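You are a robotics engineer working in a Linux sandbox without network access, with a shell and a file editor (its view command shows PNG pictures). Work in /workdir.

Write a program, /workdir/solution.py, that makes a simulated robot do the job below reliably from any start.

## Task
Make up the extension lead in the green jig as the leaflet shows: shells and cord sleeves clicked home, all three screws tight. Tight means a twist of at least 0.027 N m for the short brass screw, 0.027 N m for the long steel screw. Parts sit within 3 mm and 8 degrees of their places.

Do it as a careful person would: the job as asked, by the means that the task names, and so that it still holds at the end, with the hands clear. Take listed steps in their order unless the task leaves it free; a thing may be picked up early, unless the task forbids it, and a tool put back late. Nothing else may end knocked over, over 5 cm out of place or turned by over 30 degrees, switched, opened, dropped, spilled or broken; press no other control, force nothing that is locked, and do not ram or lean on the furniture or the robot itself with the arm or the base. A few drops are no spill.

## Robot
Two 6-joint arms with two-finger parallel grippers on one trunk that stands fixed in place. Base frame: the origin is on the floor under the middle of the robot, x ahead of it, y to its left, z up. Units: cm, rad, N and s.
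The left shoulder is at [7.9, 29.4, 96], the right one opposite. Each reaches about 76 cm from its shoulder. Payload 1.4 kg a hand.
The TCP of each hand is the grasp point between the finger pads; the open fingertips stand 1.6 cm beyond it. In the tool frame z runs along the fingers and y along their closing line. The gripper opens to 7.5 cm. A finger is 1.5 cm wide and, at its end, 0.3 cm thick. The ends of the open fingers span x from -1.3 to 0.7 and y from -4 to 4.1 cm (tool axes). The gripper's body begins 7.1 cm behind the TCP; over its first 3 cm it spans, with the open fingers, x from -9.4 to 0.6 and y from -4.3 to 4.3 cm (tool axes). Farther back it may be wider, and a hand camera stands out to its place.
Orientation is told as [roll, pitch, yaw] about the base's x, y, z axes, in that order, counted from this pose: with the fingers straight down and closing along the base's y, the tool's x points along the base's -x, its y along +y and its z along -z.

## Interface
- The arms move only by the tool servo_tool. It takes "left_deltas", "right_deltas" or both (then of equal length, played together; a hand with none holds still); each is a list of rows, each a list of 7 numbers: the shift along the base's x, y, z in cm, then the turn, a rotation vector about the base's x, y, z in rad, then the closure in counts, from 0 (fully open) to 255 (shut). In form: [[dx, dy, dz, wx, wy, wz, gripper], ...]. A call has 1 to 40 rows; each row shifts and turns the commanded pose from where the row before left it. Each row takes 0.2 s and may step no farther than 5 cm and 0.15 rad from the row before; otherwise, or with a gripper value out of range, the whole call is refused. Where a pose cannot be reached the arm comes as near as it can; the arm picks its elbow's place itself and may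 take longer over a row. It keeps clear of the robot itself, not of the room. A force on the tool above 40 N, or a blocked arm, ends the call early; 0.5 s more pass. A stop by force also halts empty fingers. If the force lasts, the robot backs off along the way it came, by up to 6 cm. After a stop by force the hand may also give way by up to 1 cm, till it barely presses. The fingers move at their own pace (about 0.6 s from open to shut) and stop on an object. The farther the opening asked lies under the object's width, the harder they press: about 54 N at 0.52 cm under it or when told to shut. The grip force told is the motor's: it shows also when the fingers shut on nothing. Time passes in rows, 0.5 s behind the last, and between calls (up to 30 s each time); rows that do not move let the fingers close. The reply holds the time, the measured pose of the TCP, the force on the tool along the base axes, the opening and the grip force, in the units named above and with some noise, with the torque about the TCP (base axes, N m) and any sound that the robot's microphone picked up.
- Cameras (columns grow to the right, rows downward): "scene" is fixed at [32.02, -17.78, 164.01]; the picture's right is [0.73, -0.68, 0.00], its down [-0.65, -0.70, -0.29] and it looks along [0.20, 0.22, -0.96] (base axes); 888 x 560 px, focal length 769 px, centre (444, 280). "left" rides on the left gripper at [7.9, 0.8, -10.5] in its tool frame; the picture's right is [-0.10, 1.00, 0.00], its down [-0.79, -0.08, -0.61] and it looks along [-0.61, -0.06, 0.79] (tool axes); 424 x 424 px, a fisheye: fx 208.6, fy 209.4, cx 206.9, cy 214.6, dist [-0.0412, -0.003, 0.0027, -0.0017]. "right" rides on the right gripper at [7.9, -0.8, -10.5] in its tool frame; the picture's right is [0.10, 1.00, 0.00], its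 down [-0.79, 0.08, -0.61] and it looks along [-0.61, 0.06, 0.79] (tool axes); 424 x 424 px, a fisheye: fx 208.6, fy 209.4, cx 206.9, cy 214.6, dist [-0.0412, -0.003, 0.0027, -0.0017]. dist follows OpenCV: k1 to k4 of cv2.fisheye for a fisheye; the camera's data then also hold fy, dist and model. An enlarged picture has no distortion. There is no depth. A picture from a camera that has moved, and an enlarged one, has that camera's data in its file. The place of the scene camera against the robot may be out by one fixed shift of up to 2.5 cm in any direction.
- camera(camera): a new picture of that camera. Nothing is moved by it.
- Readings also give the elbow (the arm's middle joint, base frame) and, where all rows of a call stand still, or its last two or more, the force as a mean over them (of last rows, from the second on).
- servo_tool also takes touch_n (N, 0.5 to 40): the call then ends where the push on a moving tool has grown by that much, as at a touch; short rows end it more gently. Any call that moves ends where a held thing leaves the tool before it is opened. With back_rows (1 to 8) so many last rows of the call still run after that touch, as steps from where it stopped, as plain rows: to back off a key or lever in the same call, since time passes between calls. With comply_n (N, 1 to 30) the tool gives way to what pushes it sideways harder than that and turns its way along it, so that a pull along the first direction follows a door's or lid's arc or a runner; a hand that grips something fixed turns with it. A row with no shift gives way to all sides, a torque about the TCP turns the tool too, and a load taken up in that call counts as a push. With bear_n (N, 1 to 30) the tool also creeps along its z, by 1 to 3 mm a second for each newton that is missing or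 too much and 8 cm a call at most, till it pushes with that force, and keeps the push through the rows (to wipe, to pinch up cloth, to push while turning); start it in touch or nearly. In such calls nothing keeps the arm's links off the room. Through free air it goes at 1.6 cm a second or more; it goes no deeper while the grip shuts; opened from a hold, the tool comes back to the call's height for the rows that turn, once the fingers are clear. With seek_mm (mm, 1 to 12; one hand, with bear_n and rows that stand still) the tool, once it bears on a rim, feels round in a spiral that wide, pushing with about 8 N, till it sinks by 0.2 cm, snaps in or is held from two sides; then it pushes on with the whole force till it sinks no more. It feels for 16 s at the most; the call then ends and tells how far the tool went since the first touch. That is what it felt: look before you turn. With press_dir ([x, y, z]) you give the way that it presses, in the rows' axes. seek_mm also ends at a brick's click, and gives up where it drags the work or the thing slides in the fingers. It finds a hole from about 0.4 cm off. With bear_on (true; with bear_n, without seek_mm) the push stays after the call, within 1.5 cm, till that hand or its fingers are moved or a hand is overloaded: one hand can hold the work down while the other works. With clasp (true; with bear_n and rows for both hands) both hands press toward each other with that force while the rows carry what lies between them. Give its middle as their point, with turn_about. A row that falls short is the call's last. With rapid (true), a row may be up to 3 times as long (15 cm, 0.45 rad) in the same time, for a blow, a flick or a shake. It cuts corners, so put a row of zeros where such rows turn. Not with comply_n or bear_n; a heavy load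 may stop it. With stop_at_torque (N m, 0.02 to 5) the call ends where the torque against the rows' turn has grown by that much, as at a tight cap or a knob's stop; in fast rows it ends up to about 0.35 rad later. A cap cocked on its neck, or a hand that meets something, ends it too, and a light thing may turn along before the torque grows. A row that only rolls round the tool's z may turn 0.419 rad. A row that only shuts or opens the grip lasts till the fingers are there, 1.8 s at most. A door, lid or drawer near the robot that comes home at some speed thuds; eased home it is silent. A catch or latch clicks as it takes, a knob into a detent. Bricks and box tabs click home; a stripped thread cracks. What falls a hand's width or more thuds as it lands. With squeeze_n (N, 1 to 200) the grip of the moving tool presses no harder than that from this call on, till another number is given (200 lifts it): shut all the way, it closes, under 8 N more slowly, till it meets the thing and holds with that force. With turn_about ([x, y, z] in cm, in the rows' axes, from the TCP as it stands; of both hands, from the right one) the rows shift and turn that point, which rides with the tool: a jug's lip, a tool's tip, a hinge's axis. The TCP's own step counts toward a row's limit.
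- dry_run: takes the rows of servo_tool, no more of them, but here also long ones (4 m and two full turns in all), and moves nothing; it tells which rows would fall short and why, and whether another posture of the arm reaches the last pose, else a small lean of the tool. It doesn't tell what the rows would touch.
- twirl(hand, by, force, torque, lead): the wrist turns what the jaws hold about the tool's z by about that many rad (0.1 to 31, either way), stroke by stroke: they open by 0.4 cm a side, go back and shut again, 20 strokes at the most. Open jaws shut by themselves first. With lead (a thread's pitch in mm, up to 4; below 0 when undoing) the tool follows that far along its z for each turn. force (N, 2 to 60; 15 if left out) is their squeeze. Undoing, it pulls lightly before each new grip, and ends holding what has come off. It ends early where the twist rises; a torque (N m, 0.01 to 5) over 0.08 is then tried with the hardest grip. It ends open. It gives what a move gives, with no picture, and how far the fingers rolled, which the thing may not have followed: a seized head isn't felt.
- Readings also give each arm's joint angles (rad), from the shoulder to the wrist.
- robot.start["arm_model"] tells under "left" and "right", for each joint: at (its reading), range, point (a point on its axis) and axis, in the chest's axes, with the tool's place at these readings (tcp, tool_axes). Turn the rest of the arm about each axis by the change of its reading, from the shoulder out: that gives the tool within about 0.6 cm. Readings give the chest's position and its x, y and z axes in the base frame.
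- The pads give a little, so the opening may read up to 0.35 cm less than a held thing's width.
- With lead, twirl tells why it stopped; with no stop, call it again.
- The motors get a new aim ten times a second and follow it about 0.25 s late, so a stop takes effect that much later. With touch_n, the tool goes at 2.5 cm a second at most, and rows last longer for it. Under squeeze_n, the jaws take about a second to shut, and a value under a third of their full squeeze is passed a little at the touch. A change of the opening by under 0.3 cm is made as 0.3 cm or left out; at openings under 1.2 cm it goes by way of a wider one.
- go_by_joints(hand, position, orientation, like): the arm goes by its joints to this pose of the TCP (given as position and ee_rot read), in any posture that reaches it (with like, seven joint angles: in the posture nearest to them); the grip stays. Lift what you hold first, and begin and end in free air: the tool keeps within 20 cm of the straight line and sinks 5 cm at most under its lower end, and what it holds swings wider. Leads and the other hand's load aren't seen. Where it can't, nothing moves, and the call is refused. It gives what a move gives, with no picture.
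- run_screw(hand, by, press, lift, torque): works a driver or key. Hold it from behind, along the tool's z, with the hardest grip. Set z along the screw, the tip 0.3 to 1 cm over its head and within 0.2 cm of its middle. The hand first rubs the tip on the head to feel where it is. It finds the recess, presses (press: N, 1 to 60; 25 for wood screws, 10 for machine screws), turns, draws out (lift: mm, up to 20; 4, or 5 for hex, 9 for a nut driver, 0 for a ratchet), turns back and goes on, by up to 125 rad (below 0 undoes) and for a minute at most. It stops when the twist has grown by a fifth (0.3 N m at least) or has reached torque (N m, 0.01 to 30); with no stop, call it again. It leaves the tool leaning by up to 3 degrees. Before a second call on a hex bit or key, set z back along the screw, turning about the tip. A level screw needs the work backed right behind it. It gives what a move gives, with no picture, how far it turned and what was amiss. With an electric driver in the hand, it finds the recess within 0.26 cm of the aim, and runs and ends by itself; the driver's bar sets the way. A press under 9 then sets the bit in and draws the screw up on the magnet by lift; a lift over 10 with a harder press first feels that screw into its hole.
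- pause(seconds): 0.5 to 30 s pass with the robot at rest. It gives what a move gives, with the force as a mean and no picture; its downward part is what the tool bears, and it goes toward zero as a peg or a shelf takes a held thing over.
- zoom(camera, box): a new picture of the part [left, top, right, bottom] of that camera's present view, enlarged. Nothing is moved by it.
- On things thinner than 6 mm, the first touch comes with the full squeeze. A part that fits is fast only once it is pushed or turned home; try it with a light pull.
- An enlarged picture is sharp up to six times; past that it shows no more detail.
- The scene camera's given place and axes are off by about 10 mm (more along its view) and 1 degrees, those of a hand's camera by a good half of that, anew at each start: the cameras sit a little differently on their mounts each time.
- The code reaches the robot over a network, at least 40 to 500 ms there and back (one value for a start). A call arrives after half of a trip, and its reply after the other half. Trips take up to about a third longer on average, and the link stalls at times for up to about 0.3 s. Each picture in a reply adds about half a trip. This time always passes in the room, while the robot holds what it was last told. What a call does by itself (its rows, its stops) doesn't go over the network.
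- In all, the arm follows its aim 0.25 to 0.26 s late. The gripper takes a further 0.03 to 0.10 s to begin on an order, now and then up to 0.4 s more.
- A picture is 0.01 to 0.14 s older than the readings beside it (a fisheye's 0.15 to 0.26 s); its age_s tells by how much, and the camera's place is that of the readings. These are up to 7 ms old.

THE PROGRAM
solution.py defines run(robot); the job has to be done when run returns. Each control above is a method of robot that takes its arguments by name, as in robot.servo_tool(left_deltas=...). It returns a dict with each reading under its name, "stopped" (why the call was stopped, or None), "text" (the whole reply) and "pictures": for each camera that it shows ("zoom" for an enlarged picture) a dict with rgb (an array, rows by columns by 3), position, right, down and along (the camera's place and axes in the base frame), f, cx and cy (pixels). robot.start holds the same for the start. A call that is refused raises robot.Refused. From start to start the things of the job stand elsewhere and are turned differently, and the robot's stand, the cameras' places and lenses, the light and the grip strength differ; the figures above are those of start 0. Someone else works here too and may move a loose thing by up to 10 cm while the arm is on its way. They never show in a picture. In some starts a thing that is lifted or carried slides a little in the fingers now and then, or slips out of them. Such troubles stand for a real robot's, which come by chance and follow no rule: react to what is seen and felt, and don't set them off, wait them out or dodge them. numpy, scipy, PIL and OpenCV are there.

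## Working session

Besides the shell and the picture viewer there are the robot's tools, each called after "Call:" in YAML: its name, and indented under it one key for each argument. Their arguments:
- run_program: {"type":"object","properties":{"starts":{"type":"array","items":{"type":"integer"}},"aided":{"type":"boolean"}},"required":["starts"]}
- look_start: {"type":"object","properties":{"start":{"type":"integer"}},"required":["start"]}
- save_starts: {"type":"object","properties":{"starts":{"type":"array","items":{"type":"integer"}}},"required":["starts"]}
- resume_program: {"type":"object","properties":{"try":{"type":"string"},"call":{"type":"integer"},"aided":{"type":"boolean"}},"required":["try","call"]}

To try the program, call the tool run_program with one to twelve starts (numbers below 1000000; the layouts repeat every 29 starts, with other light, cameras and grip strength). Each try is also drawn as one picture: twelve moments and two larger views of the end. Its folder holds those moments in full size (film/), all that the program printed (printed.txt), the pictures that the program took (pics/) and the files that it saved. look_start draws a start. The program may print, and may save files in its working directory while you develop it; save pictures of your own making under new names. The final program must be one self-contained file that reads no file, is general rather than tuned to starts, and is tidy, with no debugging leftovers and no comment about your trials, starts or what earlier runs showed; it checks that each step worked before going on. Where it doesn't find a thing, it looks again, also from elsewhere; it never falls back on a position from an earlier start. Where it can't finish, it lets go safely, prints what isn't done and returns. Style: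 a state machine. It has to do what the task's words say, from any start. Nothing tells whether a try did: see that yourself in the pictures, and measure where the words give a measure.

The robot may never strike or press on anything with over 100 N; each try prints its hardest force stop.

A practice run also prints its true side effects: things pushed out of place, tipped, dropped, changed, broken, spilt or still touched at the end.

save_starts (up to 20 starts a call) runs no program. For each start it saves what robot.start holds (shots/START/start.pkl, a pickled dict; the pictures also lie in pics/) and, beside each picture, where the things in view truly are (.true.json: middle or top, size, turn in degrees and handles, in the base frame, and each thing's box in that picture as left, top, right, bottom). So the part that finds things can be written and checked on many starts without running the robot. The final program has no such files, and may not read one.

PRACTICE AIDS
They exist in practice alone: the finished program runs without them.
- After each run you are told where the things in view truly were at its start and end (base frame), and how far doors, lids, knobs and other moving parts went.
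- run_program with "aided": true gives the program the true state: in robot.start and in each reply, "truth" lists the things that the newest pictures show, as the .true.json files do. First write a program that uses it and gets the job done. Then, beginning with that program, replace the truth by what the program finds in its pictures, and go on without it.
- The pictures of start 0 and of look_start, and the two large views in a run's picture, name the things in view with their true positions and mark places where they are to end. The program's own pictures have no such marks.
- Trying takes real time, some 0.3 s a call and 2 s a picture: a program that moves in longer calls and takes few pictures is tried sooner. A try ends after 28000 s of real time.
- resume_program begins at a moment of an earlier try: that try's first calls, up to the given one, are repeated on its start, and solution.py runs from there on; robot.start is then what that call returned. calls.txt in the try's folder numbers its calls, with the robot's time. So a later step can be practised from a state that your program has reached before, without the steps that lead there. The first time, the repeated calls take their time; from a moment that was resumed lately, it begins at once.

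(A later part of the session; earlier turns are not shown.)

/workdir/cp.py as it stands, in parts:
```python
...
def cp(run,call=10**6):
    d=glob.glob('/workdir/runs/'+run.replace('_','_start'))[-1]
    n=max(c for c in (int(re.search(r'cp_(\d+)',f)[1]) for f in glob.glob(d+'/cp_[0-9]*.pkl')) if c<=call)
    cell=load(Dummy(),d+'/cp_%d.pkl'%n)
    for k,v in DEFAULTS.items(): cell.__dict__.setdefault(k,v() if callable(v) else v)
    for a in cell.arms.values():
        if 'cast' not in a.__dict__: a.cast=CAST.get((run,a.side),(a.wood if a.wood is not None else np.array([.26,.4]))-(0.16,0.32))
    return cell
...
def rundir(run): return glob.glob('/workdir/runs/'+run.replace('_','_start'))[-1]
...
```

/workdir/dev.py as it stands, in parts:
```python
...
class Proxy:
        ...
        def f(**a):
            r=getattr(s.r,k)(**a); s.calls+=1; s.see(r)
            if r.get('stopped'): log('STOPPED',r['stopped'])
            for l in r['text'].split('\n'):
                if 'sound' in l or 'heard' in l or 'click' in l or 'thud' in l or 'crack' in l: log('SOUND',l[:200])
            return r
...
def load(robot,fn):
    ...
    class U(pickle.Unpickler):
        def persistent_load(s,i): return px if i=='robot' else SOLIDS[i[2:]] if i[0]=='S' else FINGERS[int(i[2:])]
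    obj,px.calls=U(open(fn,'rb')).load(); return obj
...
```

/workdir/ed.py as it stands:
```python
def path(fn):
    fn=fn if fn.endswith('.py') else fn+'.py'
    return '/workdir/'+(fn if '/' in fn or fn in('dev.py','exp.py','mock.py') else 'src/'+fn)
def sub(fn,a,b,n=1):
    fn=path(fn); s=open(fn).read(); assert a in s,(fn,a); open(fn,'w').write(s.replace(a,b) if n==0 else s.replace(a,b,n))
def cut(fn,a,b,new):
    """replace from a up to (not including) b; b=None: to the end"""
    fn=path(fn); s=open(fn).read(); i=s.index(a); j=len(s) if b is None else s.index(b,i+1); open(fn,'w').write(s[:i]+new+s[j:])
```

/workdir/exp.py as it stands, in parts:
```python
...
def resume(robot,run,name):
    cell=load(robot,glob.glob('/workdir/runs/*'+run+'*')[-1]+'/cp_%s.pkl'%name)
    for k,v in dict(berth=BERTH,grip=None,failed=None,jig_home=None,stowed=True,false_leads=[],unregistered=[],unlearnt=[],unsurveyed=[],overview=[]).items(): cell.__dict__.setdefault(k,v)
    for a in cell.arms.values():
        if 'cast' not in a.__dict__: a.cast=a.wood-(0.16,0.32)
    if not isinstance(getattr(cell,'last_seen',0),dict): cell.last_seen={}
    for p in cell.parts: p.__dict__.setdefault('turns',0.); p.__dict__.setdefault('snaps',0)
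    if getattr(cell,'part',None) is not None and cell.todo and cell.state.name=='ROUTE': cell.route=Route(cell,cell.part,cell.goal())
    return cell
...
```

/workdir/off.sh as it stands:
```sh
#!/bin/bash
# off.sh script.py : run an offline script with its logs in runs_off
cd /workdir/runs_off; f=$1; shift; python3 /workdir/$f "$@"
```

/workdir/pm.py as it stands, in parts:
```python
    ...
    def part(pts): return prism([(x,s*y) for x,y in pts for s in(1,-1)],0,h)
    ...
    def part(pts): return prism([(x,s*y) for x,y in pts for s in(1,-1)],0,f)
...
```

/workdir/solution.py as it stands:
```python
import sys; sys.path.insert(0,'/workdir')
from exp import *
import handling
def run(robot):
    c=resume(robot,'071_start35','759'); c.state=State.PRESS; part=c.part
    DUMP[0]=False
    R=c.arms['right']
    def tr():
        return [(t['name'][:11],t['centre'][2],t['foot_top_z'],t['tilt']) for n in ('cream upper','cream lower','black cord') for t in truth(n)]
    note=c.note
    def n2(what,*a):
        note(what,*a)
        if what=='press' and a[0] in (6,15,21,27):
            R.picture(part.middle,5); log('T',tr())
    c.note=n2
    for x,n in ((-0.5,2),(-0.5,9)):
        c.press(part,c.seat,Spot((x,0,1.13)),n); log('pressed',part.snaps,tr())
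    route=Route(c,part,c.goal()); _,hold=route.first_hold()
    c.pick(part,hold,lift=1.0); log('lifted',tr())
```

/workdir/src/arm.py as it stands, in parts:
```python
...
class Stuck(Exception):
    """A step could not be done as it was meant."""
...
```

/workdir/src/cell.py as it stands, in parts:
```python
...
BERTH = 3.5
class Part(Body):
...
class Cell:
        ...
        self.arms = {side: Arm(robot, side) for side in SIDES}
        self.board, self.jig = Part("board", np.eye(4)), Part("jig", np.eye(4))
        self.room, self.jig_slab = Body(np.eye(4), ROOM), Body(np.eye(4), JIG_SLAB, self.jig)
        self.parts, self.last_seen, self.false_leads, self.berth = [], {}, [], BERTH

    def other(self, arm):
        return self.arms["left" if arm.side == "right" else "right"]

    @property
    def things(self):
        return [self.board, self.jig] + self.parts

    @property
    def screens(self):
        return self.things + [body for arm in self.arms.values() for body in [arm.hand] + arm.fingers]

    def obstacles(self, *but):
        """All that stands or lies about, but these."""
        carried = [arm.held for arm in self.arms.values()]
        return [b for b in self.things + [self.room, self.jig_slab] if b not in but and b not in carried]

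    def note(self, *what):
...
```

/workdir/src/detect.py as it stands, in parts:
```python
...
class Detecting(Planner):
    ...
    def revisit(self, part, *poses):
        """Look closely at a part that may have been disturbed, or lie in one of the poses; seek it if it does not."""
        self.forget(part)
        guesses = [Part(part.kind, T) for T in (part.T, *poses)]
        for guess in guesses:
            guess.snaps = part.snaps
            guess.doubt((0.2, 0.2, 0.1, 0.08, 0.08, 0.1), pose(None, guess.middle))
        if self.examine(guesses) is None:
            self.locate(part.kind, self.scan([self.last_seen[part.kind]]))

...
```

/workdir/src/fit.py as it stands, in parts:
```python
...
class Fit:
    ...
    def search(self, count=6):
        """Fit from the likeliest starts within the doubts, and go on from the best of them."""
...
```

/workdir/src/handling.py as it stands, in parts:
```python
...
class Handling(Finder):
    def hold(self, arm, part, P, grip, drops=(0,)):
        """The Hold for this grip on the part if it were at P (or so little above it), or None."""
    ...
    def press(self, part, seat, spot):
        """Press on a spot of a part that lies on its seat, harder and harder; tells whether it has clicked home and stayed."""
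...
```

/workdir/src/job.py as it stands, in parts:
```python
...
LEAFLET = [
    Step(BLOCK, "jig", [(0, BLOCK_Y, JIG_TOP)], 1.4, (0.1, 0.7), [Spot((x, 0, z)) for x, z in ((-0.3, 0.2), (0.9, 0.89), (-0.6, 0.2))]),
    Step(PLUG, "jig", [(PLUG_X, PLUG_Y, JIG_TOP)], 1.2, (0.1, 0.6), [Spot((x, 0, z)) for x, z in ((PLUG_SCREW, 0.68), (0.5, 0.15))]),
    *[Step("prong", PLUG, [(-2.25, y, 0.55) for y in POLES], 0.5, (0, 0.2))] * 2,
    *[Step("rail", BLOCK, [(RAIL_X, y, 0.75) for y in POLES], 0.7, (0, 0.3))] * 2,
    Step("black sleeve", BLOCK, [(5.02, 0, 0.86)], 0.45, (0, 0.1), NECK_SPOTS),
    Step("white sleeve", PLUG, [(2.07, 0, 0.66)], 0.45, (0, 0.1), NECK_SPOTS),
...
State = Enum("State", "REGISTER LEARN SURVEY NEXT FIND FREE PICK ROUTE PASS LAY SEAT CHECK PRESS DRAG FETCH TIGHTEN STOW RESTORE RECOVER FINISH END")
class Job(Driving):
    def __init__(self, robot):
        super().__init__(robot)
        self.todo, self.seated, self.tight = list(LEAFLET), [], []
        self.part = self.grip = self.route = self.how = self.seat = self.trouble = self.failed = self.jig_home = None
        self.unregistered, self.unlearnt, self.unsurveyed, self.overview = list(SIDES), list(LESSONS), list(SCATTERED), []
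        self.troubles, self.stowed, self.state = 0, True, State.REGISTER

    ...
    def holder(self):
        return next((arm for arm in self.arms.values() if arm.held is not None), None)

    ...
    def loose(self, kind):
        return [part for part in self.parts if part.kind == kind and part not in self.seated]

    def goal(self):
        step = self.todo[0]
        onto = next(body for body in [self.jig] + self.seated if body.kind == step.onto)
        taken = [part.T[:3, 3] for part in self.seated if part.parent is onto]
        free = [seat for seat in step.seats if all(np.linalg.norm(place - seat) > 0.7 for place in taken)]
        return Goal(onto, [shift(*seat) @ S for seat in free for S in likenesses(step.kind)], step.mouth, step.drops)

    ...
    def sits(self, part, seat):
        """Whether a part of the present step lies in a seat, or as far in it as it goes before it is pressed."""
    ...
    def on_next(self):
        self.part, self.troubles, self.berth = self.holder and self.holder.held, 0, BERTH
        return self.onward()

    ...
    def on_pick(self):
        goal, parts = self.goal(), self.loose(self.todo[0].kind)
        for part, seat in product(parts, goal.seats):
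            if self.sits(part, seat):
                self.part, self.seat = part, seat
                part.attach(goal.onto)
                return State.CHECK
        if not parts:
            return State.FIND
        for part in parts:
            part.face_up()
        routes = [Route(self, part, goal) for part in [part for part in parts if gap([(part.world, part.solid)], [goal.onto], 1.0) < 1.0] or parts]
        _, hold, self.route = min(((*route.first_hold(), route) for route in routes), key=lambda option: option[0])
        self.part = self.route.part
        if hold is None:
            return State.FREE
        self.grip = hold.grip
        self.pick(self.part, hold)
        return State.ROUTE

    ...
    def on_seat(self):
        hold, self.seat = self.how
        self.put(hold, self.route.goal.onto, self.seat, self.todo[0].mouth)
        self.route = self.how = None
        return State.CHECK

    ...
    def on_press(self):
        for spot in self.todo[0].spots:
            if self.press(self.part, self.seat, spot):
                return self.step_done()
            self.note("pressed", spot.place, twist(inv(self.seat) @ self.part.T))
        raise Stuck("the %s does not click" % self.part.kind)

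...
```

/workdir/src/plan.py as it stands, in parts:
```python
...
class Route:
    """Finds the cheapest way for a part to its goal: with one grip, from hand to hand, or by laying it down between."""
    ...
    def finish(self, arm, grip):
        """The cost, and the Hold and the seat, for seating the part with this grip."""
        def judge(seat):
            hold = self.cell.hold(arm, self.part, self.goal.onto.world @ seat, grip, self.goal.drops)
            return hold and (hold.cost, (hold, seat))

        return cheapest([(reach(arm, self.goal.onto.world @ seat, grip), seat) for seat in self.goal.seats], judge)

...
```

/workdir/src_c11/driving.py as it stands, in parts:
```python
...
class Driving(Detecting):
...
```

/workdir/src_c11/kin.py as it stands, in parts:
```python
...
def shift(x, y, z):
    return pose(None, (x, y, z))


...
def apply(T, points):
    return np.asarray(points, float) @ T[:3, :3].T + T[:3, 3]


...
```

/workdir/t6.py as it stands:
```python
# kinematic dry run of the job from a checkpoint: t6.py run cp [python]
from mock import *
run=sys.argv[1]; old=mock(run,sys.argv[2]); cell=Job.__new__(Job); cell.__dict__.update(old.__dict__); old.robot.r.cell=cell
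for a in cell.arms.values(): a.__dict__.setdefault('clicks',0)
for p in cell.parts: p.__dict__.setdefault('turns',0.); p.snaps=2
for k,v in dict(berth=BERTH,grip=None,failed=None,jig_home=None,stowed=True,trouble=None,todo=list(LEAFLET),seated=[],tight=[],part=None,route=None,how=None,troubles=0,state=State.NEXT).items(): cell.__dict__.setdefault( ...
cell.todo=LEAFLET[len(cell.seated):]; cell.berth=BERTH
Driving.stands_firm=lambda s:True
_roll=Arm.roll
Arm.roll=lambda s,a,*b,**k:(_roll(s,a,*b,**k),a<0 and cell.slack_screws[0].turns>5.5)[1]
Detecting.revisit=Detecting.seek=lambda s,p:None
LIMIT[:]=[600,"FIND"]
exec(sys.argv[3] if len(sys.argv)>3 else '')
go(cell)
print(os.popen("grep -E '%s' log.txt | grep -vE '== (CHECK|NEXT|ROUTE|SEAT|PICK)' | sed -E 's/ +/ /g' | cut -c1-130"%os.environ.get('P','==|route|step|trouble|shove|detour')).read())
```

```bash
cd /workdir; cat > e1.py <<'EOF'
from ed import *
sub('detect.py','''            guess.snaps = part.snaps
''','')
sub('cell.py','''    @property
    def things(self):''','''    @property
    def clicks(self):
        return sum(arm.clicks for arm in self.arms.values())

    @property
    def things(self):''')
sub('job.py','''        self.troubles, self.stowed, self.state = 0, True, State.REGISTER''','''        self.troubles, self.heard, self.jammed, self.stowed, self.state = 0, 0, False, True, State.REGISTER''')
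sub('job.py','''        self.part, self.troubles, self.berth = self.holder and self.holder.held, 0, BERTH''','''        self.part, self.troubles, self.heard, self.berth = self.holder and self.holder.held, 0, self.clicks, BERTH''')
sub('job.py','''            if self.sits(part, seat):
''','''            if self.sits(part, seat) and not self.jammed:
''')
sub('job.py','''        self.route = self.how = None
        return State.CHECK''','''        self.route, self.how, self.jammed = None, None, False
        return State.CHECK''')
sub('job.py','''            if self.press(self.part, self.seat, spot):
''','''            if self.clicks > self.heard or self.press(self.part, self.seat, spot):
''')
sub('job.py','''        raise Stuck("the %s does not click" % self.part.kind)''','''        self.jammed = True
        raise Stuck("the %s does not click" % self.part.kind)''')
sub('./exp.py','dict(berth=BERTH,','dict(berth=BERTH,heard=cell.clicks,jammed=False,')
sub('./t6.py','dict(berth=BERTH,','dict(unregistered=[],unlearnt=[],unsurveyed=[],overview=[],false_leads=[],heard=0,jammed=False,berth=BERTH,')
sub('./t6.py','Driving.stands_firm=','''_give=Arm.give
def give(s,f,p):
    s.clicks+=int(abs(f[2])==15); return _give(s,f,p)
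Arm.give=give
for a in cell.arms.values(): a.__dict__.setdefault('cast',np.zeros(2))
Driving.stands_firm=''')
sub('./t6.py','Detecting.seek=lambda s,p:None','Detecting.seek=lambda s,*p:None')
EOF
python3 e1.py; cat mock.py | head -50; ls runs/071_start39/cp_* | head -8; cat src/driving.py
```

```text
"""a perfect kinematic stand-in for the robot, to catch slips in the code before a real try"""
from exp import *
class Mock:
    Refused=ValueError
    def __init__(s,start,cell=None):
        s.start=start; s.cell=cell; s.t=0
        s.T={k:(cell.arms[k].command if cell else read_pose(k,start)) for k in SIDES}; s.w={k:7.5 for k in SIDES}
    def reply(s):
        r=dict(time_s=s.t,stopped=None,text='heard: snap, snap')
        for k,T in s.T.items():
            a=Rotation.from_matrix(T[:3,:3]@DOWN.T).as_euler('xyz')
            r.update({k+'_position':T[:3,3].copy(),k+'_ee_rot':a,k+'_grip_width':s.w[k],k+'_grip_force':20.*(s.w[k]<1),k+'_ft_force':np.zeros(3),k+'_torque':np.zeros(3)})
        return r
    def servo_tool(s,left_deltas=(),right_deltas=(),**o):
        for k,rows in (('left',left_deltas),('right',right_deltas)):
            assert len(rows)<=40
            for r in rows:
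                assert np.linalg.norm(r[:3])<=5 and np.linalg.norm(r[3:6])<=.15 and 0<=r[6]<=255,r
                s.T[k]=pose(rot(r[3:6])@s.T[k][:3,:3],s.T[k][:3,3]+r[:3]); s.w[k]=7.5*(1-r[6]/255); s.t+=.2
            if rows and s.w[k]==0: s.w[k]=s.width(k)
        s.t+=1; return s.reply()
    def width(s,k):
        arm=s.cell.arms[k]
        if arm.held is not None: return arm.shut_width
        T=arm.pose_at(inverse(k,s.T[k]))
        for w in np.arange(arm.width,0,-.03):
            if gap(arm.solids(T,w)[:2],s.cell.parts+[s.cell.jig],.1)<-.03: return w
        return 0.
    def zoom(s,camera,box):
        C=s.T[camera]@s.cell.arms[camera].told_mount if camera!='scene' else np.eye(4)
        return dict(text='',pictures=dict(zoom=dict(rgb=np.zeros((424,424,3),np.uint8),f=600,cx=212,cy=212,position=C[:3,3],right=C[:3,0],down=C[:3,1],along=C[:3,2])))
class Good:
    u=np.zeros(1)
    def share(s,*a): return .7
    def lengths(s,*a): return 700,1000
    def evidence(s,*a): return 30
    def keep(s): return s
    def undo(s): pass
def mock(run,name):
    import dev,exp
    run=glob.glob('/workdir/runs/*'+run+'*')[-1]; os.chdir('/workdir/runs_off'); m=Mock.__new__(Mock); m.start=pickle.load(open('/workdir/shots/0/start.pkl','rb'))
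    cell=load(m,run+'/cp_%s.pkl'%name); cell.__class__=TOP; m.__init__(m.start,cell); Cell.fit=lambda s,*a,**k:Good(); exp.resume=lambda *a:cell; exp.snap=lambda *a,**k:0
    return cell
if __name__=='__main__':
    import re; src=open('/workdir/solution.py').read(); run,name=re.search(r"resume\(robot,'(\w+)','(\w+)'\)",src).groups()
    mock(run,name); g={}; exec(src,g); g['run'](None); print(open('log.txt').read()[-int(sys.argv[1]):] if len(sys.argv)>1 else 'ok')
runs/071_start39/cp_1036.pkl
runs/071_start39/cp_1059.pkl
runs/071_start39/cp_1092.pkl
runs/071_start39/cp_1124.pkl
runs/071_start39/cp_1166.pkl
runs/071_start39/cp_1421.pkl
runs/071_start39/cp_1674.pkl
runs/071_start39/cp_180.pkl
from detect import *

# ---------------------------------------------------------------- the screwdriver

SWING, PITCH, THREAD_TURNS, MOST_STROKES = 1.95, 0.05, 6, 40
BLADE_PRESS, SLIDE_PRESS, SLIDE_PUSH, FIRM_TWIST, JIG_DRAG = 4.0, 2.5, 3.5, 0.16, 5.0
EASY_ELBOW, EASY_LEAN, MOST_LEAN, MOST_DRAG = 0.8, 0.08, 0.125, 4.5
BLADE_GUESSES = np.radians([0, 0, 10, -10, -10, 10, 0, 0, 22, -22, -22, 22, 60, 60, -60, -60, 40, -40, -40, 40, 90, 90])


def slot_angle(shots, head, screens):
    """The direction on the board along which the pictures of a screw's head are most even."""
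    x, y = np.mgrid[-0.2:0.2:27j, -0.2:0.2:27j].reshape(2, -1)
    disc = np.c_[x, y, 0 * x][np.hypot(x, y) < 0.2]
    angles, scores = np.radians(np.arange(0, 180, 2)), np.zeros(90)
    for shot in shots:
        points = disc[shot.shows(head + disc, screens)]
        if len(points) > len(disc) / 3:
            grey, plane = shot.sample(shot.project(head + points)[None])[0].mean(1), points + UP
            grey = grey - plane @ np.linalg.lstsq(plane, grey, rcond=None)[0]
            for k, angle in enumerate(angles):
                lanes = np.round((points @ (-np.sin(angle), np.cos(angle), 0) + 0.21) / 0.03).astype(int)
                scores[k] += (np.bincount(lanes, grey) ** 2 / (np.bincount(lanes) + 2)).sum() / (grey @ grey + 4 * len(grey))
    return angles[np.argmax(sum(np.roll(scores, k) * (3 - abs(k)) for k in range(-2, 3)))]


class Driving(Detecting):
    def driver_hold(self, P, grips):
        """The left hand's Hold on the screwdriver standing at P, by the best of these grips; or None."""
        arm, things = self.arms["left"], [b for b in self.obstacles() if b.solid is not SOLIDS["screwdriver"]]

        def judge(item):
            cost, grip = item
            room = min(gap(arm.solids(T, 4.0), things, 1) for T in (P @ grip.T, backed(P @ grip.T, HOVER)))
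            return room > 0.2 and (cost + 1 - room, Hold(arm, grip, P @ grip.T, 0.1, 4.0, cost))

        costs = [grip.cost + strain(arm, P @ grip.T, raised(P @ grip.T, 6), backed(P @ grip.T, HOVER)) for grip in grips]
        return cheapest([(cost, (cost, grip)) for cost, grip in zip(costs, grips)], judge)[1]

    def fetch_driver(self, driver):
        """Take the screwdriver with the left hand, by two flats of its six-sided handle if it can be."""
        hold = self.driver_hold(driver.world, [Grip(S @ FETCHING_GRIP.T, FETCHING_GRIP.width, 2.0 * (k % 6 > 0)) for k, S in enumerate(spins(36))])
        if hold is None:
            raise Stuck("the fingers cannot get at the screwdriver")
        self.pick(driver, hold, 25, 6.0)

    def pass_driver(self, giver):
        """Pass the screwdriver between the fetching hand and the working hand."""
        give, take = (FETCHING_GRIP, WORKING_GRIP) if giver.side == "left" else (WORKING_GRIP, FETCHING_GRIP)
        for turn in (0, 0.2, -0.2):
            grip = Grip(giver.meant_grip.T @ inv(give.T) @ pose(rz(np.pi + turn)) @ take.T, take.width)
            meeting = self.meeting(giver.held, giver, giver.present_grip(), grip, 0.2)
            if meeting is not None:
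                return self.hand_over(giver, meeting, 200 if take is WORKING_GRIP else 25)
        raise Stuck("the screwdriver cannot be passed as it is held")

    def stow_driver(self):
        """Stand the screwdriver, which the left hand holds, in its holder, turned as it was if it can be."""
        home, held = HOMES["screwdriver"], self.arms["left"].meant_grip
        hold = self.driver_hold(home, [Grip(S @ held.T, held.width, 3 * np.linalg.norm(twist(S))) for S in spins(36)])
        if hold is None:
            raise Stuck("the screwdriver's holder is out of reach")
        self.put(hold, self.board, hold.T @ inv(held.T), DRIVER_STAND[2] + 0.25, 12)

    def toward_shoulder(self, point):
        return unit((apply(self.arms["right"].base, (6, -30, 0)) - point) * (1, 1, 0))

    def drag_jig(self, place):
        """Take the jig by two of its pins and slide it over the board to a place."""
        def judge(pair):
            hold = self.hold(pair[0], self.jig, self.jig.world, pair[1], (0, 0.1, 0.2))
            return hold and (pair[1].cost + hold.cost + strain(pair[0], shift(*way) @ hold.T), hold)

        way = (place - self.jig.T[:3, 3]) * (1, 1, 0)
        pairs = product(self.arms.values(), GRIPS["jig"])
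        hold = cheapest([(grip.cost + reach(arm, self.jig.world, grip), (arm, grip)) for arm, grip in pairs], judge)[1]
        if hold is None:
            raise Stuck("the fingers cannot get at the jig")
        arm, (eyes, _) = hold.arm, self.grasp(self.jig, hold, 200)
        start, led = arm.T, arm.give(JIG_DRAG * unit(way), (0, 0, TIP_Z))
        arm.lead(led, 5)
        for share in np.linspace(0, 1, int(np.linalg.norm(way)) + 2)[1:]:
            arm.settle(shift(*share * way) @ start, within=(0.25, 0.25, 0.5), angle=0.05, tries=2)
        arm.lead(-led, 5)
        self.jig.T = shift(*(arm.T - start)[:2, 3], 0) @ self.jig.T
        self.jog_jig(0.3)
        arm.grip(hold.opening + 0.6)
        arm.rise(HOVER + 1)
        self.sight(eyes, self.jig, search=True)

    def drag_needed(self, screws):
        """The shift of the jig that brings the screws within easy reach of the working arm; None if they are in reach."""
        points = [screw.world[:3, 3] for screw in screws]
        if all(self.lean_for(point) <= MOST_LEAN for point in points):
            return None
        ways = np.outer(np.arange(0.5, MOST_DRAG + 0.1, 0.25), self.toward_shoulder(self.jig.middle))
        return next((way for way in ways if all(self.lean_for(point + way) <= EASY_LEAN for point in points)), ways[-1])

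    def over_screw(self, point, lean):
        """The working hand's posture with the blade at the point, leaning toward the shoulder; or None."""
        arm = self.arms["right"]
        T = pose(rot(lean * np.cross(UP, self.toward_shoulder(point))), point) @ WORKING_GRIP.T
        q = arm.joints_for(T)
        return None if q is None else np.r_[q[:5], SWING]

    def lean_for(self, point):
        """The least lean at which the working arm is easy over the point; infinite if there is none."""
        for lean in np.arange(0, 0.3, 0.01):
            q = self.over_screw(point + UP, lean)
            if q is not None and q[2] > EASY_ELBOW:
                return lean
        return np.inf

    def blade_over(self, point, axis):
        """The working hand's pose with the blade at the point and the roll axis in that direction."""
        arm = self.arms["right"]
        return pose(rot(np.cross(arm.T[:3, 2], axis)), point) @ pose(None, -arm.held.world[:3, 3]) @ arm.T

    def hover_blade(self, eyes, screw, axis, roll):
        """Hold the blade over the screw at that roll and see it anew, for it creeps in the grip; tells the slot's angle."""
        arm, head = self.arms["right"], screw.world[:3, 3]
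        arm.roll(roll - arm.q[5], stop_at_torque=0.1)
        arm.settle(self.blade_over(head + 0.6 * UP, axis), arm.held.T[:3, 3], within=(0.15, 0.15, 0.2), angle=0.025)
        for spread, search in ((0.008, False), (0.025, True)):
            arm.held.doubt((0.01, 0.005, 0.02, 0.001, spread, 0), arm.T @ shift(-TCP_OFFSET, 0, -7))
            fit = self.sight(eyes, arm.held, 4, [screw.parent], head + 2 * UP, search)
            if fit.share(arm.held) > 0.5:
                break
        if np.hypot(*arm.held.T[:2, 3] + (TCP_OFFSET, 0)) > 1.0:
            raise Askew("the screwdriver sits askew in the grip")
        return slot_angle([view[0] for view in fit.views], screw.world[:3, 3], [arm.held] + arm.fingers)

    def land_blade(self, point, axis, press):
        """Set the blade on a point and bear on it; tells by how much the joints are led on."""
        arm = self.arms["right"]
        tip = arm.held.T[:3, 3]
        arm.settle(self.blade_over(point + 0.25 * UP, axis), tip, within=(0.06, 0.06, 0.15), angle=0.025, tries=5)
        arm.lower(self.blade_over(point - 0.08 * UP, axis), tip, 0.05, 0.2)
        led = arm.give(-press * UP, tip)
        arm.lead(led, 4, 1)
        return led

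    def slide_in(self, point, axis, way):
        """Set the blade beside the slot and slide it across, so that it drops in; tells by how much the joints are led on."""
        arm = self.arms["right"]
        led = self.land_blade(point - 0.14 * way, axis, SLIDE_PRESS)
        push, more = (arm.give(force, arm.held.T[:3, 3]) for force in (SLIDE_PUSH * way, -2 * UP))
        arm.lead(push, 12)
        arm.lead(more - push, 5)
        return led + more

    def stands_firm(self):
        """Turn on in short steps; tells whether the screw withstands a firm twist of the blade."""
        arm = self.arms["right"]
        felt = 0
        for _ in range(12):
            arm.roll(-0.013, rest=3)
            self.note("twist", arm.q[5], arm.torque[2])
            felt = felt + 1 if arm.torque[2] > FIRM_TWIST else 0
            if felt == 2:
                break
        arm.roll(0.035)
        return felt == 2

    def turn_screw(self, screw, led, angle, pace):
        """Turn the blade that bears on the screw, and lift it off; tells whether the screw stood firm."""
        arm, firm = self.arms["right"], False
        before = arm.q[5]
        stopped = angle > 0 and arm.roll(-min(angle, before + SWING), pace, stop_at_torque=0.1)
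        turns = screw.turns + (before - arm.q[5]) / (2 * np.pi)
        screw.T, screw.turns = raised(screw.T, PITCH * (min(screw.turns, THREAD_TURNS) - min(turns, THREAD_TURNS))), turns
        self.note("stroke", turns, arm.q[5], arm.held.world[:3, 3] - screw.world[:3, 3], arm.held.T[:2, 3] + (TCP_OFFSET, 0), arm.width)
        if stopped:
            arm.lead(led, 4, 1)
            firm = self.stands_firm()
        arm.lead(-led, 3, 0)
        arm.rise(0.8, arm.held.T[:3, 3])
        self.jog_jig(0.05)
        return firm

    def tighten(self, screw):
        """Run the screw down by the blade's friction, stroke by stroke; where it stays, find the slot and twist it tight."""
        arm, point = self.arms["right"], screw.world[:3, 3]
        q = self.over_screw(point + 1.2 * UP, min(self.lean_for(point), MOST_LEAN + 0.03))
        if slack(q) < 0:
            raise Stuck("the %s is out of reach" % screw.kind)
        self.go(arm, arm.pose_at(q))
        sweep = [arm.pose_at(np.r_[q[:5], roll]) for roll in np.linspace(-SWING, SWING, 9)]
        eyes, axis = [self.other(arm)] * self.post_spotter(arm, point, sweep[-1], sweep=sweep) + [arm], sweep[-1][:3, 2]
        self.sight(eyes[::-1], arm.held, 8, [screw.parent], point + 4 * UP, search=True)
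        last, tries, roll = None, 0, SWING
        for _ in range(MOST_STROKES):
            slot = self.hover_blade(eyes, screw, axis, roll)
            stays, last = last is not None and abs(wrap(slot - last, np.pi)) < 0.35, slot
            self.note("slot", np.degrees(slot), stays)
            if stays and screw.turns > THREAD_TURNS - 1:
                blade = np.arctan2(*arm.held.world[1::-1, 0]) + BLADE_GUESSES[tries % len(BLADE_GUESSES)]
                roll, tries = 0.2 + wrap(arm.q[5] + slot - blade - 0.2, np.pi), tries + 1
                if abs(roll - arm.q[5]) > 0.5:
                    self.hover_blade(eyes, screw, axis, roll)
                else:
                    arm.roll(roll - arm.q[5])
                led = self.slide_in(screw.world[:3, 3], axis, rz(slot) @ (0, (-1) ** tries, 0))
                firm = self.turn_screw(screw, led, 0.7, 0.04)
            else:
                led, roll = self.land_blade(screw.world[:3, 3], axis, BLADE_PRESS), SWING
                centred = np.linalg.norm((arm.held.world - screw.world)[:2, 3]) < 0.25
                firm = self.turn_screw(screw, led, 2 * SWING * centred, 0.07 if stays or screw.turns > THREAD_TURNS - 1.5 else 0.14)
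            if firm and screw.turns > THREAD_TURNS - 1.5:
                return
        raise Stuck("the %s does not come tight" % screw.kind)
```

```bash
cd /workdir; sed -i "s/text='heard: snap, snap'/text=''/" mock.py; (time python3 t6.py 071_start39 180 'LIMIT[:]=[2500,"FIND"]') 2>&1 | sed -E 's/real [0-9]+ //' | awk '{printf "%s | ", $0} END{print ""}' | sed -E 's/\[[0-9]+ [0-9]+s\] //g' | cut -c1-3500; tail -3 runs_off/log.txt | cut -c1-600
```

```text
Traceback (most recent call last): |   File "/workdir/t6.py", line 3, in <module> |     run=sys.argv[1]; old=mock(run,sys.argv[2]); cell=Job.__new__(Job); cell.__dict__.update(old.__dict__); old.robot.r.cell=cell |                          ~~~~^^^^^^^^^^^^^^^^^ |   File "/workdir/mock.py", line 42, in mock |     cell=load(m,run+'/cp_%s.pkl'%name); cell.__class__=TOP; m.__init__(m.start,cell); Cell.fit=lambda s,*a,**k:Good(); exp.resume=lambda *a:cell; exp.snap=lambda *a,**k:0 |   File "/workdir/dev.py", line 83, in load |     obj,px.calls=U(open(fn,'rb')).load(); return obj |                  ~~~~~~~~~~~~~~~~~~~~~^^ | TypeError: Step.__new__() takes from 6 to 7 positional arguments but 8 were given |  | real	0m2.208s | user	0m1.629s | sys	0m0.500s | 
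[3892 3876s] SOUND heard: snap, snap
[3892 3876s] detour right 0.72 3 [ 0.301 19.717] [ 1.5   49.326]
[3893 3882s] SOUND heard: snap, snap
```

```bash
cd /workdir; cat rep.py | head -60; cat t11.py t12.py cp.py
```

```text
"""offline replay of recorded sights. cases(run) -> list of (name, fn); fn() runs the sights and returns (cell, part, fits)"""
from cp import *
from dbg import overlay,grid
def lines(run): return [(int(m[1]),m[2]) for m in (re.match(r'\[(\d+) \d+s\] (.*)',l) for l in open(rundir(run)+'/log.txt')) if m]
def group(run,n):
    P=set(piclist(run)); g=[n]
    while g[0]-1 in P and len(g)<2: g.insert(0,g[0]-1)
    return g
def play(cell,run,n,part,also=(),method='sight'):
    got=[seen(cell,run,k) for k in group(run,n)]
    if len(got)==2 and got[0][0] is got[1][0]: got=got[1:]
    for arm,shot in got: arm.picture=(lambda *a,shot=shot:shot)
    try: fit=cell.sight([a for a,_ in got],part,also=also)
    except Lost: fit=None
    for arm,_ in got: del arm.picture
    return fit,[s for _,s in got]
def cases(run,kinds=('prong','rail','brass screw')):
    L=lines(run); out=[]; kind=None
    for i,(n,l) in enumerate(L):
        m=re.match(r'== (\w+) (.*) real',l)
        if m: kind=m[2]
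        if kind not in kinds: continue
        def looks(stop):
            r=[]
            for k,t in L[i+1:]:
                if t.startswith(stop) or t.startswith('trouble'): break
                if t.startswith('look') and k not in r: r.append(k)
            return r
        if l.startswith('PICK'): out.append(('pick',run,n,kind,looks('shut'),np.array(re.findall(r'\[([^\]]*)\]',l)[-1].split(),float)))
        if l.startswith('PUT'): out.append(('put',run,n,kind,looks('put '),L[i-1][1].split()[1]))
        if l.startswith('== CHECK'): out.append(('check',run,n,kind,[n],None))
    return out
def do(case):
    what,run,n,kind,ns,extra=case; cell=cp(run,n); cell.note=lambda *a:None; cell.find_jig=lambda arm:None; res=[]
    if what=='pick':
        part=min(cell.loose(kind),key=lambda p:np.linalg.norm(p.world[:3,3]-extra[:3])); also=[]
        part.doubt((0.06,0.06,0.02,0.01,0.01,0.02),pose(None,part.middle))
    elif what=='put':
        part=cell.holder.held; also=[cell.goal().onto if extra=='SEAT' else cell.board]
    else:
        part=cell.part or cell.seated[-1]
        if part in cell.seated: cell.seated.remove(part); cell.todo.insert(0,next(s for s in LEAFLET if s.kind==kind))
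        if part not in cell.parts: cell.parts.append(part)
        part.attach(cell.goal().onto); also=[part.parent]; part.T=cell.seat; part.doubt((0.1,0.1,0.15,0.04,0.04,0.04),pose(None,part.middle),anew=True)
    before=part.T
    for k in ns:
        fit,shots=play(cell,run,k,part,also); res.append(fit)
    return cell,part,twist(inv(before)@part.T),res,shots
def tile(cell,part,shot,label,size=200):
    im=overlay(shot,[cell.board,part],cell.screens,1); p=shot.project(part.middle); r=int(shot.f*(part.solid.radius+0.7)/np.linalg.norm(part.middle-shot.camera.world[:3,3]))
    im=overlay(shot,[Body(np.eye(4)),part],cell.screens,1)
    im=cv2.getRectSubPix(im,(2*r,2*r),(float(p[0]),float(p[1]))); im=cv2.resize(im,(size,size),interpolation=cv2.INTER_AREA)
    cv2.putText(im,label,(2,11),0,.38,(0,0,0),3); cv2.putText(im,label,(2,11),0,.38,(255,255,255),1); return im
from cp import *
from collections import Counter
for run,call in (('071_33',410),('071_38',368),('071_36',1045),('071_41',521),('071_35',1310),('071_31',470),('071_40',982)):
    cell=cp(run,call)
    for part in cell.loose(cell.wanted):
        P=part.world; c=Counter()
        for arm,grip in product(cell.arms.values(),GRIPS[part.kind]):
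            if grip.T[:3,2]@P[2,:3]>-0.4: continue
            if strain(arm,P@grip.T,raised(P@grip.T,HOVER))==np.inf: c[arm.side[0]+'reach']+=1; continue
            T=raised(P@grip.T,0.08); near=[(gap(arm.solids(T,grip.width),[b],0.1),short(b) if hasattr(b,'kind') else 'room/slab') for b in cell.obstacles(part)]
            if min(near)[0]<0.05: c[arm.side[0]+' shut:'+min(near)[1]]+=1; continue
            h=cell.hold(arm,part,P,grip,PICK_DROPS); c[arm.side[0]+(' ok' if h else ' open')]+=1
        print(run,part.kind,part.middle.round(2),'x',P[:3,0].round(2),'z',P[:3,2].round(2),'robot',apply(inv(cell.arms['left'].base),part.middle).round(1),dict(c))
from cp import *
for run,call in (('071_33',410),('071_40',982)):
    cell=cp(run,call); part=cell.loose(cell.wanted)[0]; r=Route(cell,part,cell.goal())
    print(run,[ (b.kind,tw(b.T)) for b in cell.seated][2:], tw(cell.jig.T))
    fin=[(a.side[0],k,round(r.finish(a,g)[0],1),round(g.cost,1)) for a in cell.arms.values() for k,g in enumerate(GRIPS['prong']) if r.finish(a,g)[0]<np.inf]
    print('finish',fin)
    for a in cell.arms.values():
        hs=[(k,h) for k,g in enumerate(GRIPS['prong']) for h in [cell.hold(a,part,part.world,g,PICK_DROPS)] if h][:40:4]
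        print(a.side,[(k,round(r.passing(a,h.grip)[0],1),round(r.laying(a,h.grip)[0],1)) for k,h in hs])
"""offline: cell=cp('071_33',410) loads the checkpoint at or before that call"""
from exp import *
import re
class Dummy:
    start={}; Refused=Exception
def cp(run,call=10**6):
    d=glob.glob('/workdir/runs/'+run.replace('_','_start'))[-1]
    n=max(c for c in (int(re.search(r'cp_(\d+)',f)[1]) for f in glob.glob(d+'/cp_[0-9]*.pkl')) if c<=call)
    cell=load(Dummy(),d+'/cp_%d.pkl'%n)
    for k,v in DEFAULTS.items(): cell.__dict__.setdefault(k,v() if callable(v) else v)
    for a in cell.arms.values():
        if 'cast' not in a.__dict__: a.cast=CAST.get((run,a.side),(a.wood if a.wood is not None else np.array([.26,.4]))-(0.16,0.32))
    return cell
CAST={('071_34','left'):np.array([.19,.11]),('071_34','right'):np.array([.21,.14])}
DEFAULTS=dict(false_leads=list,unregistered=list,unlearnt=list,unsurveyed=list,overview=list)
import json
def rundir(run): return glob.glob('/workdir/runs/'+run.replace('_','_start'))[-1]
@cache
def files(run):
    fs=sorted(int(os.path.basename(f).split('_')[0]) for f in glob.glob(rundir(run)+'/pics/*_zoom.png'))
    cs=[int(l.split()[0]) for l in open(rundir(run)+'/calls.txt') if l.strip().endswith('zoom')]
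    assert len(fs)<=len(cs),(len(fs),len(cs))
    return dict(zip(cs,fs))
def pic(run,n):
    f=rundir(run)+'/pics/%03d_zoom'%files(run)[n]; p=json.load(open(f+'.json')); p['rgb']=np.array(Image.open(f+'.png').convert('RGB')); return p
def piclist(run,lo=0,hi=10**6): return sorted(n for n in files(run) if lo<=n<=hi)
@cache
def trace(run):
    rows=[]
    for l in open(rundir(run)+'/trace.txt'):
        m=re.match(r'(\d+) (\w) n.*\| at +(\S+) +(\S+) +(\S+) w(\S+)',l)
        if m: rows.append((int(m[1]),m[2],np.array([float(m[k]) for k in (3,4,5)]),float(m[6])))
    return rows
def seen(cell,run,n):
    """the arm and the Shot of recorded picture n; the arm is put where it then was"""
    p=pic(run,n); opts=[]
    for arm in cell.arms.values():
        rows=[r for r in trace(run) if r[0]<n and r[1]==arm.side[0]]
        read=camera_pose(p)@inv(arm.told_mount); q=inverse(arm.side,read)
        if rows and q is not None: opts.append((np.linalg.norm(apply(arm.pose_at(q),(0,0,TIP_Z))-rows[-1][2]),arm.side,read,rows[-1][3]))
    _,side,read,w=min(opts,key=lambda o:o[0]); arm=cell.arms[side]; arm.width=w
    for b,s in zip(arm.fingers,(1,-1)): b.T=shift(0,s*w/2,0)
    arm.moved_to(read)
    return arm,Shot(p,Body(np.eye(4),None,arm.camera).doubt((0.01,0.01,0.08,0.001,0.001,0.001)),arm.cast)
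def calls(run,pat): return [int(l[1:].split()[0]) for l in open(rundir(run)+'/log.txt') if re.search(pat,l)]
```

```bash
cd /workdir; python3 - <<'EOF'
from ed import *
sub('./dev.py',"""        def persistent_load(s,i): return px if""","""        def find_class(s,m,n):
            if n=='Step':
                class Old:
                    def __new__(c,kind,*a): return next(t for t in LEAFLET if t.kind==kind)
                return Old
            return super().find_class(m,n)
        def persistent_load(s,i): return px if""")
EOF
(time python3 t6.py 071_start39 180 'LIMIT[:]=[2500,"FIND"]') 2>&1 | sed -E 's/real [0-9]+ //' | awk '{printf "%s | ", $0} END{print ""}' | sed -E 's/\[[0-9]+ [0-9]+s\] //g' | cut -c1-3000; tail -3 runs_off/log.txt | cut -c1-600
```

```text
== FIND cream lower shell cpu 2 |  |  | real	0m1.811s | user	0m1.407s | sys	0m0.388s | 
[180 0s] == FIND cream lower shell real 0 cpu 2
[180 0s] ENOUGH
```

```bash
cd /workdir; (time python3 t6.py 071_start39 180 'cell.state=State.NEXT; LIMIT[:]=[2500,"FIND"]') 2>&1 | sed -E 's/real [0-9]+ //' | awk '{printf "%s | ", $0} END{print ""}' | sed -E 's/\[[0-9]+ [0-9]+s\] //g' | cut -c1-3000; tail -3 runs_off/log.txt | cut -c1-600
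```

```text
Not done ('Good' object has no attribute 'views'): steel screw not tight, steel screw not tight, brass screw not tight, screwdriver not put back. | route cream lower shell 0.529 | detour left 0.0 3 [ 1.5 43.769] [ 0.52 43.179] | step SEAT 0.154 True | detour left 0.0 3 [ 0.961 40.747] [ 1.2 18.217] | == PRESS cream lower shell cpu 8 | route white lower shell 1.79 | detour left 0.528 3 [ 1.5 49.993] [ 0.438 36.733] | step SEAT 0.586 True | detour left 0.094 3 [ 0.46 33.472] [ 1.2 19.886] | == PRESS white lower shell cpu 32 | route prong 0.756 | route prong 0.762 | step SEAT 0.326 True | route prong 1.004 | step SEAT 0.271 True | route rail 0.499 | route rail 0.499 | step SEAT 0.335 True | route rail 0.644 | detour left 0.0 3 [1.5 5.508] [ 1.177 22.972] | step SEAT 0.481 True | route black sleeve 1.073 | step SEAT 0.92 True | detour left 0.198 3 [ 1.5 29.119] [1.5 4.343] | == PRESS black sleeve cpu 94 | detour left 0.128 3 [1.5 4.633] [ 1.5 28.725] | route white sleeve inf | == FREE white sleeve cpu 97 | route white sleeve inf | == FREE white sleeve cpu 104 | route white sleeve inf | == FREE white sleeve cpu 109 | route white sleeve 2.056 | step SEAT 0.717 True | == PRESS white sleeve cpu 115 | route cream upper shell 0.33 | step SEAT 0.162 True | == PRESS cream upper shell cpu 117 | route white upper shell 1.036 | step SEAT 0.29 True | == PRESS white upper shell cpu 120 | route steel screw 1.821 | route steel screw 1.749 | step PASS 1.538 True | == PASS steel screw cpu 132 | step SEAT 0.074 True | route steel screw 1.889 | detour left 0.087 3 [1.5 7.767] [ 0.212 23.976] | step PASS 1.606 True | == PASS steel screw cpu 147 | step SEAT 0.142 True | route brass screw 2.341 | step PASS 2.069 True | == PASS brass screw cpu 159 | step SEAT 0.065 True | == FETCH cpu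 164 | detour left 0.301 3 [ 1.5 10.512] [ 1.137 27.819] | == TIGHTEN cpu 180 | trouble 'Good' object has no attribute 'views' | == RECOVER cpu 181 | == FETCH cpu 182 | == TIGHTEN cpu 182 | trouble 'Good' object has no attribute 'views' | == RECOVER cpu 183 | == FETCH cpu 184 | == TIGHTEN cpu 184 | trouble 'Good' object has no attribute 'views' | == RECOVER cpu 185 | == FETCH cpu 186 | == TIGHTEN cpu 186 | trouble 'Good' object has no attribute 'views' | == RECOVER cpu 187 | == FETCH cpu 187 | == TIGHTEN cpu 187 | trouble 'Good' object has no attribute 'views' | == RECOVER cpu 189 | == FETCH cpu 189 | == TIGHTEN cpu 189 | trouble 'Good' object has no attribute 'views' | == RECOVER cpu 190 | == FETCH cpu 191 | == TIGHTEN cpu 191 | trouble 'Good' object has no attribute 'views' | == RECOVER cpu 192 | == FETCH cpu 193 | == TIGHTEN cpu 193 | trouble 'Good' object has no attribute 'views' | == RECOVER cpu 194 | == FETCH cpu 195 | == TIGHTEN cpu 195 | trouble 'Good' object has no attribute 'views' | == RECOVER cpu 196 | == FETCH cpu 196 | == TIGHTEN cpu 196 | trouble 'Good' object has no attribute 'views' | == RECOVER cpu 198 | == FETCH cpu 198 | == TIGHTEN cpu 198 | trouble 'Good' object has no att

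[1115 1835s] == FINISH  real 198 cpu 199
[1128 1866s] detour right 0.418 3 [ 0.347 11.9  ] [ 1.5   49.332]
```

```bash
cd /workdir; cat > t16.py <<'EOF'
from cp import *
from collections import Counter
import sys
def upto(cell,kind):
    """seat all parts before that kind"""
    cell.todo=list(LEAFLET); cell.seated=[]
    while cell.todo[0].kind!=kind:
        g=cell.goal(); k=cell.todo[0].kind
        p=(cell.loose(k) or [Part(k,np.eye(4))])[0]
        if p not in cell.parts: cell.parts.append(p)
        p.parent,p.T=g.onto,g.seats[0]; cell.seated.append(p); cell.todo.pop(0)
if __name__=='__main__':
  for run in sys.argv[2].split(','):
    first=min(int(re.search(r'cp_(\d+)',f)[1]) for f in glob.glob(rundir('071_'+run)+'/cp_[0-9]*.pkl') if int(re.search(r'cp_(\d+)',f)[1])>100)
    cell=cp('071_'+run,first); cell.note=lambda *a:None
    for kind in sys.argv[1].split(','):
        upto(cell,kind); part=(cell.loose(kind) or [Part(kind,shift(-20,0,20))])[0]; r=Route(cell,part,cell.goal())
        fin=sorted((round(r.finish(a,g)[0]+g.cost,1),a.side[0],k,cell.hold(a,part,part.world,g,PICK_DROPS) is not None) for a in cell.arms.values() for k,g in enumerate(GRIPS[kind]) if r.finish(a,g)[0]<np.inf)
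        print(run,kind,apply(inv(cell.arms['right'].base),(0,0,0)).round(0)[:2],len(fin),' '.join('%.1f%s%d%s'%(c,s,k,'+' if h else '') for c,s,k,h in fin[:9]))
EOF
./off.sh t16.py "white sleeve,black sleeve" 39,30,31,33,35,36,37,38,41
```

```text
39 white sleeve [48. -2.] 1 2.0l19
39 black sleeve [48. -2.] 15 1.1r2 1.1r4+ 1.1r8+ 1.2r6+ 1.2r10+ 1.3l17+ 1.4l19+ 1.4r12+ 1.4r18+
30 white sleeve [54. -2.] 0 
30 black sleeve [54. -2.] 16 1.0r2 1.1r4+ 1.3r6+ 1.3r8+ 1.3r10+ 1.4r16+ 1.4r18+ 1.5r12+ 1.5r14+
31 white sleeve [49. -2.] 2 1.7r15+ 2.3l19
31 black sleeve [49. -2.] 16 1.0r2 1.0r4+ 1.1r8+ 1.2r6+ 1.2r10+ 1.3l17+ 1.3r16+ 1.4l19+ 1.4r12+
33 white sleeve [ 43. -16.] 3 0.9r15+ 1.0r17+ 1.4r19+
33 black sleeve [ 43. -16.] 17 0.9r2 1.0r4+ 1.0r8+ 1.0r17+ 1.2r6+ 1.2r10+ 1.2r15+ 1.3r14+ 1.3r16+
35 white sleeve [53. -3.] 0 
35 black sleeve [53. -3.] 15 1.0r2 1.1r4+ 1.2r8+ 1.2r10+ 1.3r6+ 1.3r16+ 1.4r12+ 1.4r18+ 1.5r14+
36 white sleeve [54. -7.] 0 
36 black sleeve [54. -7.] 16 1.0r2 1.1r4+ 1.2r8+ 1.2r10+ 1.3r6+ 1.3r16+ 1.4r12+ 1.4r14+ 1.4r15+
37 white sleeve [ 44. -11.] 2 0.9r15+ 1.1r17+
37 black sleeve [ 44. -11.] 17 0.9r2 1.0r4+ 1.0r8+ 1.1r17+ 1.2r6+ 1.2r10+ 1.2r15+ 1.3r14+ 1.3r16+
38 white sleeve [53. -2.] 0 
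38 black sleeve [53. -2.] 16 1.0r2 1.1r4+ 1.2r8+ 1.2r10+ 1.3r6+ 1.3r16+ 1.4r12+ 1.4r14+ 1.4r18+
41 white sleeve [ 55. -13.] 0 
41 black sleeve [ 55. -13.] 16 1.0r2 1.1r4+ 1.1r8+ 1.2r10+ 1.2r17+ 1.3r6+ 1.3r15+ 1.3r16+ 1.4r12+
```

```bash
cd /workdir; python3 - <<'EOF'
from ed import *
s=open('src/job.py').read()
s=s.replace('0.45, (0, 0.1), NECK','0.5, (0.1, 0.3), NECK')
open('src/job.py','w').write(s)
EOF
./off.sh t16.py "white sleeve" 39,30,31,33,35,36,37,38,41;  ./off.sh t16.py "white lower shell,prong,rail,white upper shell,brass screw" 30,33,38,41 | cut -c1-120; grep -h "PUT.*2.07" runs/071_start*/log.txt
```

```text
39 white sleeve [48. -2.] 4 1.3r22+ 1.4r24+ 1.7r26+ 2.0l19
30 white sleeve [54. -2.] 1 2.3r26+
31 white sleeve [49. -2.] 5 1.4r22+ 1.5r15+ 1.5r24+ 1.7r26+ 2.3l19
33 white sleeve [ 43. -16.] 6 0.8r15+ 1.0r17+ 1.1r22+ 1.3r24+ 1.4r19+ 1.6r26+
35 white sleeve [53. -3.] 2 2.0r26+ 2.9r24+
36 white sleeve [54. -7.] 2 1.9r24+ 2.0r26+
37 white sleeve [ 44. -11.] 5 0.8r15+ 1.1r17+ 1.1r22+ 1.3r24+ 1.6r26+
38 white sleeve [53. -2.] 2 2.0r26+ 2.5r24+
41 white sleeve [ 55. -13.] 2 2.1r24+ 2.1r26+
30 white lower shell [54. -2.] 36 0.6r102 1.1r104 1.2r109 1.3r107 1.4r6 1.5r111 1.7r9 1.8r121 1.9r123
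30 prong [54. -2.] 7 1.1l41 1.3l39 1.3r32 1.4l13 1.9l11 2.6r12 3.1r40
30 rail [54. -2.] 56 0.5r2 0.5r4 0.5r9 0.5r11 0.7r6 0.7r13 0.7r37 0.7r58 0.8r3
30 white upper shell [54. -2.] 46 0.7r4 0.7r6 0.7r102 0.7r104 1.0r109 1.1r107 1.2r9 1.2r11 1.2r13
30 brass screw [54. -2.] 7 0.7r4 0.7r6 0.9r3 0.9r5 1.0l5 1.3r7 1.4l7
33 white lower shell [ 43. -16.] 120 0.0r0+ 0.0r98+ 0.0r100+ 0.2r1 0.2r99 0.2r102+ 0.2r148+ 0.3r147 0.4r3
33 prong [ 43. -16.] 23 0.1r28 0.2r29 0.4r0 0.4r2 0.4r7 0.4r37 0.5r1 0.5r8 0.5r30
33 rail [ 43. -16.] 52 0.2r0 0.2r2 0.2r7+ 0.2r9 0.3r1 0.3r4 0.3r8+ 0.3r11 0.6r3
33 white upper shell [ 43. -16.] 170 0.0r0 0.0r2+ 0.0r49+ 0.0r98 0.0r100+ 0.0r147+ 0.1r51+ 0.1r149+ 0.2r1
33 brass screw [ 43. -16.] 10 0.0r0 0.0r2 0.2r1 0.2r4 0.4r3 0.4r6 0.8r5 1.3r7 1.4l5
38 white lower shell [53. -2.] 44 0.5r102 1.1r104 1.1r107 1.1r109 1.2r100 1.3r152 1.4r6 1.4r111 1.6r9
38 prong [53. -2.] 9 1.2l41 1.2r32 1.5l13 1.5l39 1.6r2+ 1.8r12 1.8r30 2.0r40 2.2l11
38 rail [53. -2.] 58 0.3r2 0.3r9 0.4r4 0.4r11 0.6r0 0.6r6 0.6r7 0.6r13 0.7r1
38 white upper shell [53. -2.] 52 0.5r4 0.5r102 0.6r6 0.6r104 1.0r9 1.0r107 1.0r109 1.1r11 1.1r13
38 brass screw [53. -2.] 7 0.5r4 0.6r6 0.7r3 0.9r5 1.0l5 1.3r7 1.4l7
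41 white lower shell [ 55. -13.] 50 0.6r102 0.7r100 1.1r107 1.2r2 1.2r7 1.2r104 1.2r105 1.2r109 1.3r152
41 prong [ 55. -13.] 9 0.9r2 0.9r30 1.2r32 1.6r12 1.7r10 1.8r40 1.9r28 1.9r38 2.0r0
41 rail [ 55. -13.] 46 0.3r0 0.3r2 0.3r7 0.3r9 0.4r1 0.4r4 0.4r8 0.4r11 0.6r6
41 white upper shell [ 55. -13.] 62 0.6r4 0.6r102 0.7r2 0.7r100 0.8r6 0.8r104 0.9r9 0.9r107+ 1.0r109
41 brass screw [ 55. -13.] 8 0.3r2 0.3r4 0.5r3 0.5r6 0.8r5 1.0r0 1.3r7 1.6l7
[652 1291s] PUT right tilt=[-34.   0.] x=[ 0.8 -0. ] open=1.98 cost=0.68 gT=[1.37 0.   1.46] w=0.88 drop=0.10 [2.07 0.   0.66 0.   0.   0.  ]
[676 1428s] PUT right tilt=[-34.   0.] x=[ 0.8 -0. ] open=1.98 cost=0.50 gT=[1.37 0.   1.46] w=0.88 drop=0.10 [2.07 0.   0.66 0.   0.   0.  ]
[667 1371s] PUT right tilt=[-12.  -0.] x=[ 1. -0.] open=1.98 cost=0.35 gT=[1.1  0.   1.51] w=0.88 drop=0.10 [2.07 0.   0.66 0.   0.   0.  ]
```

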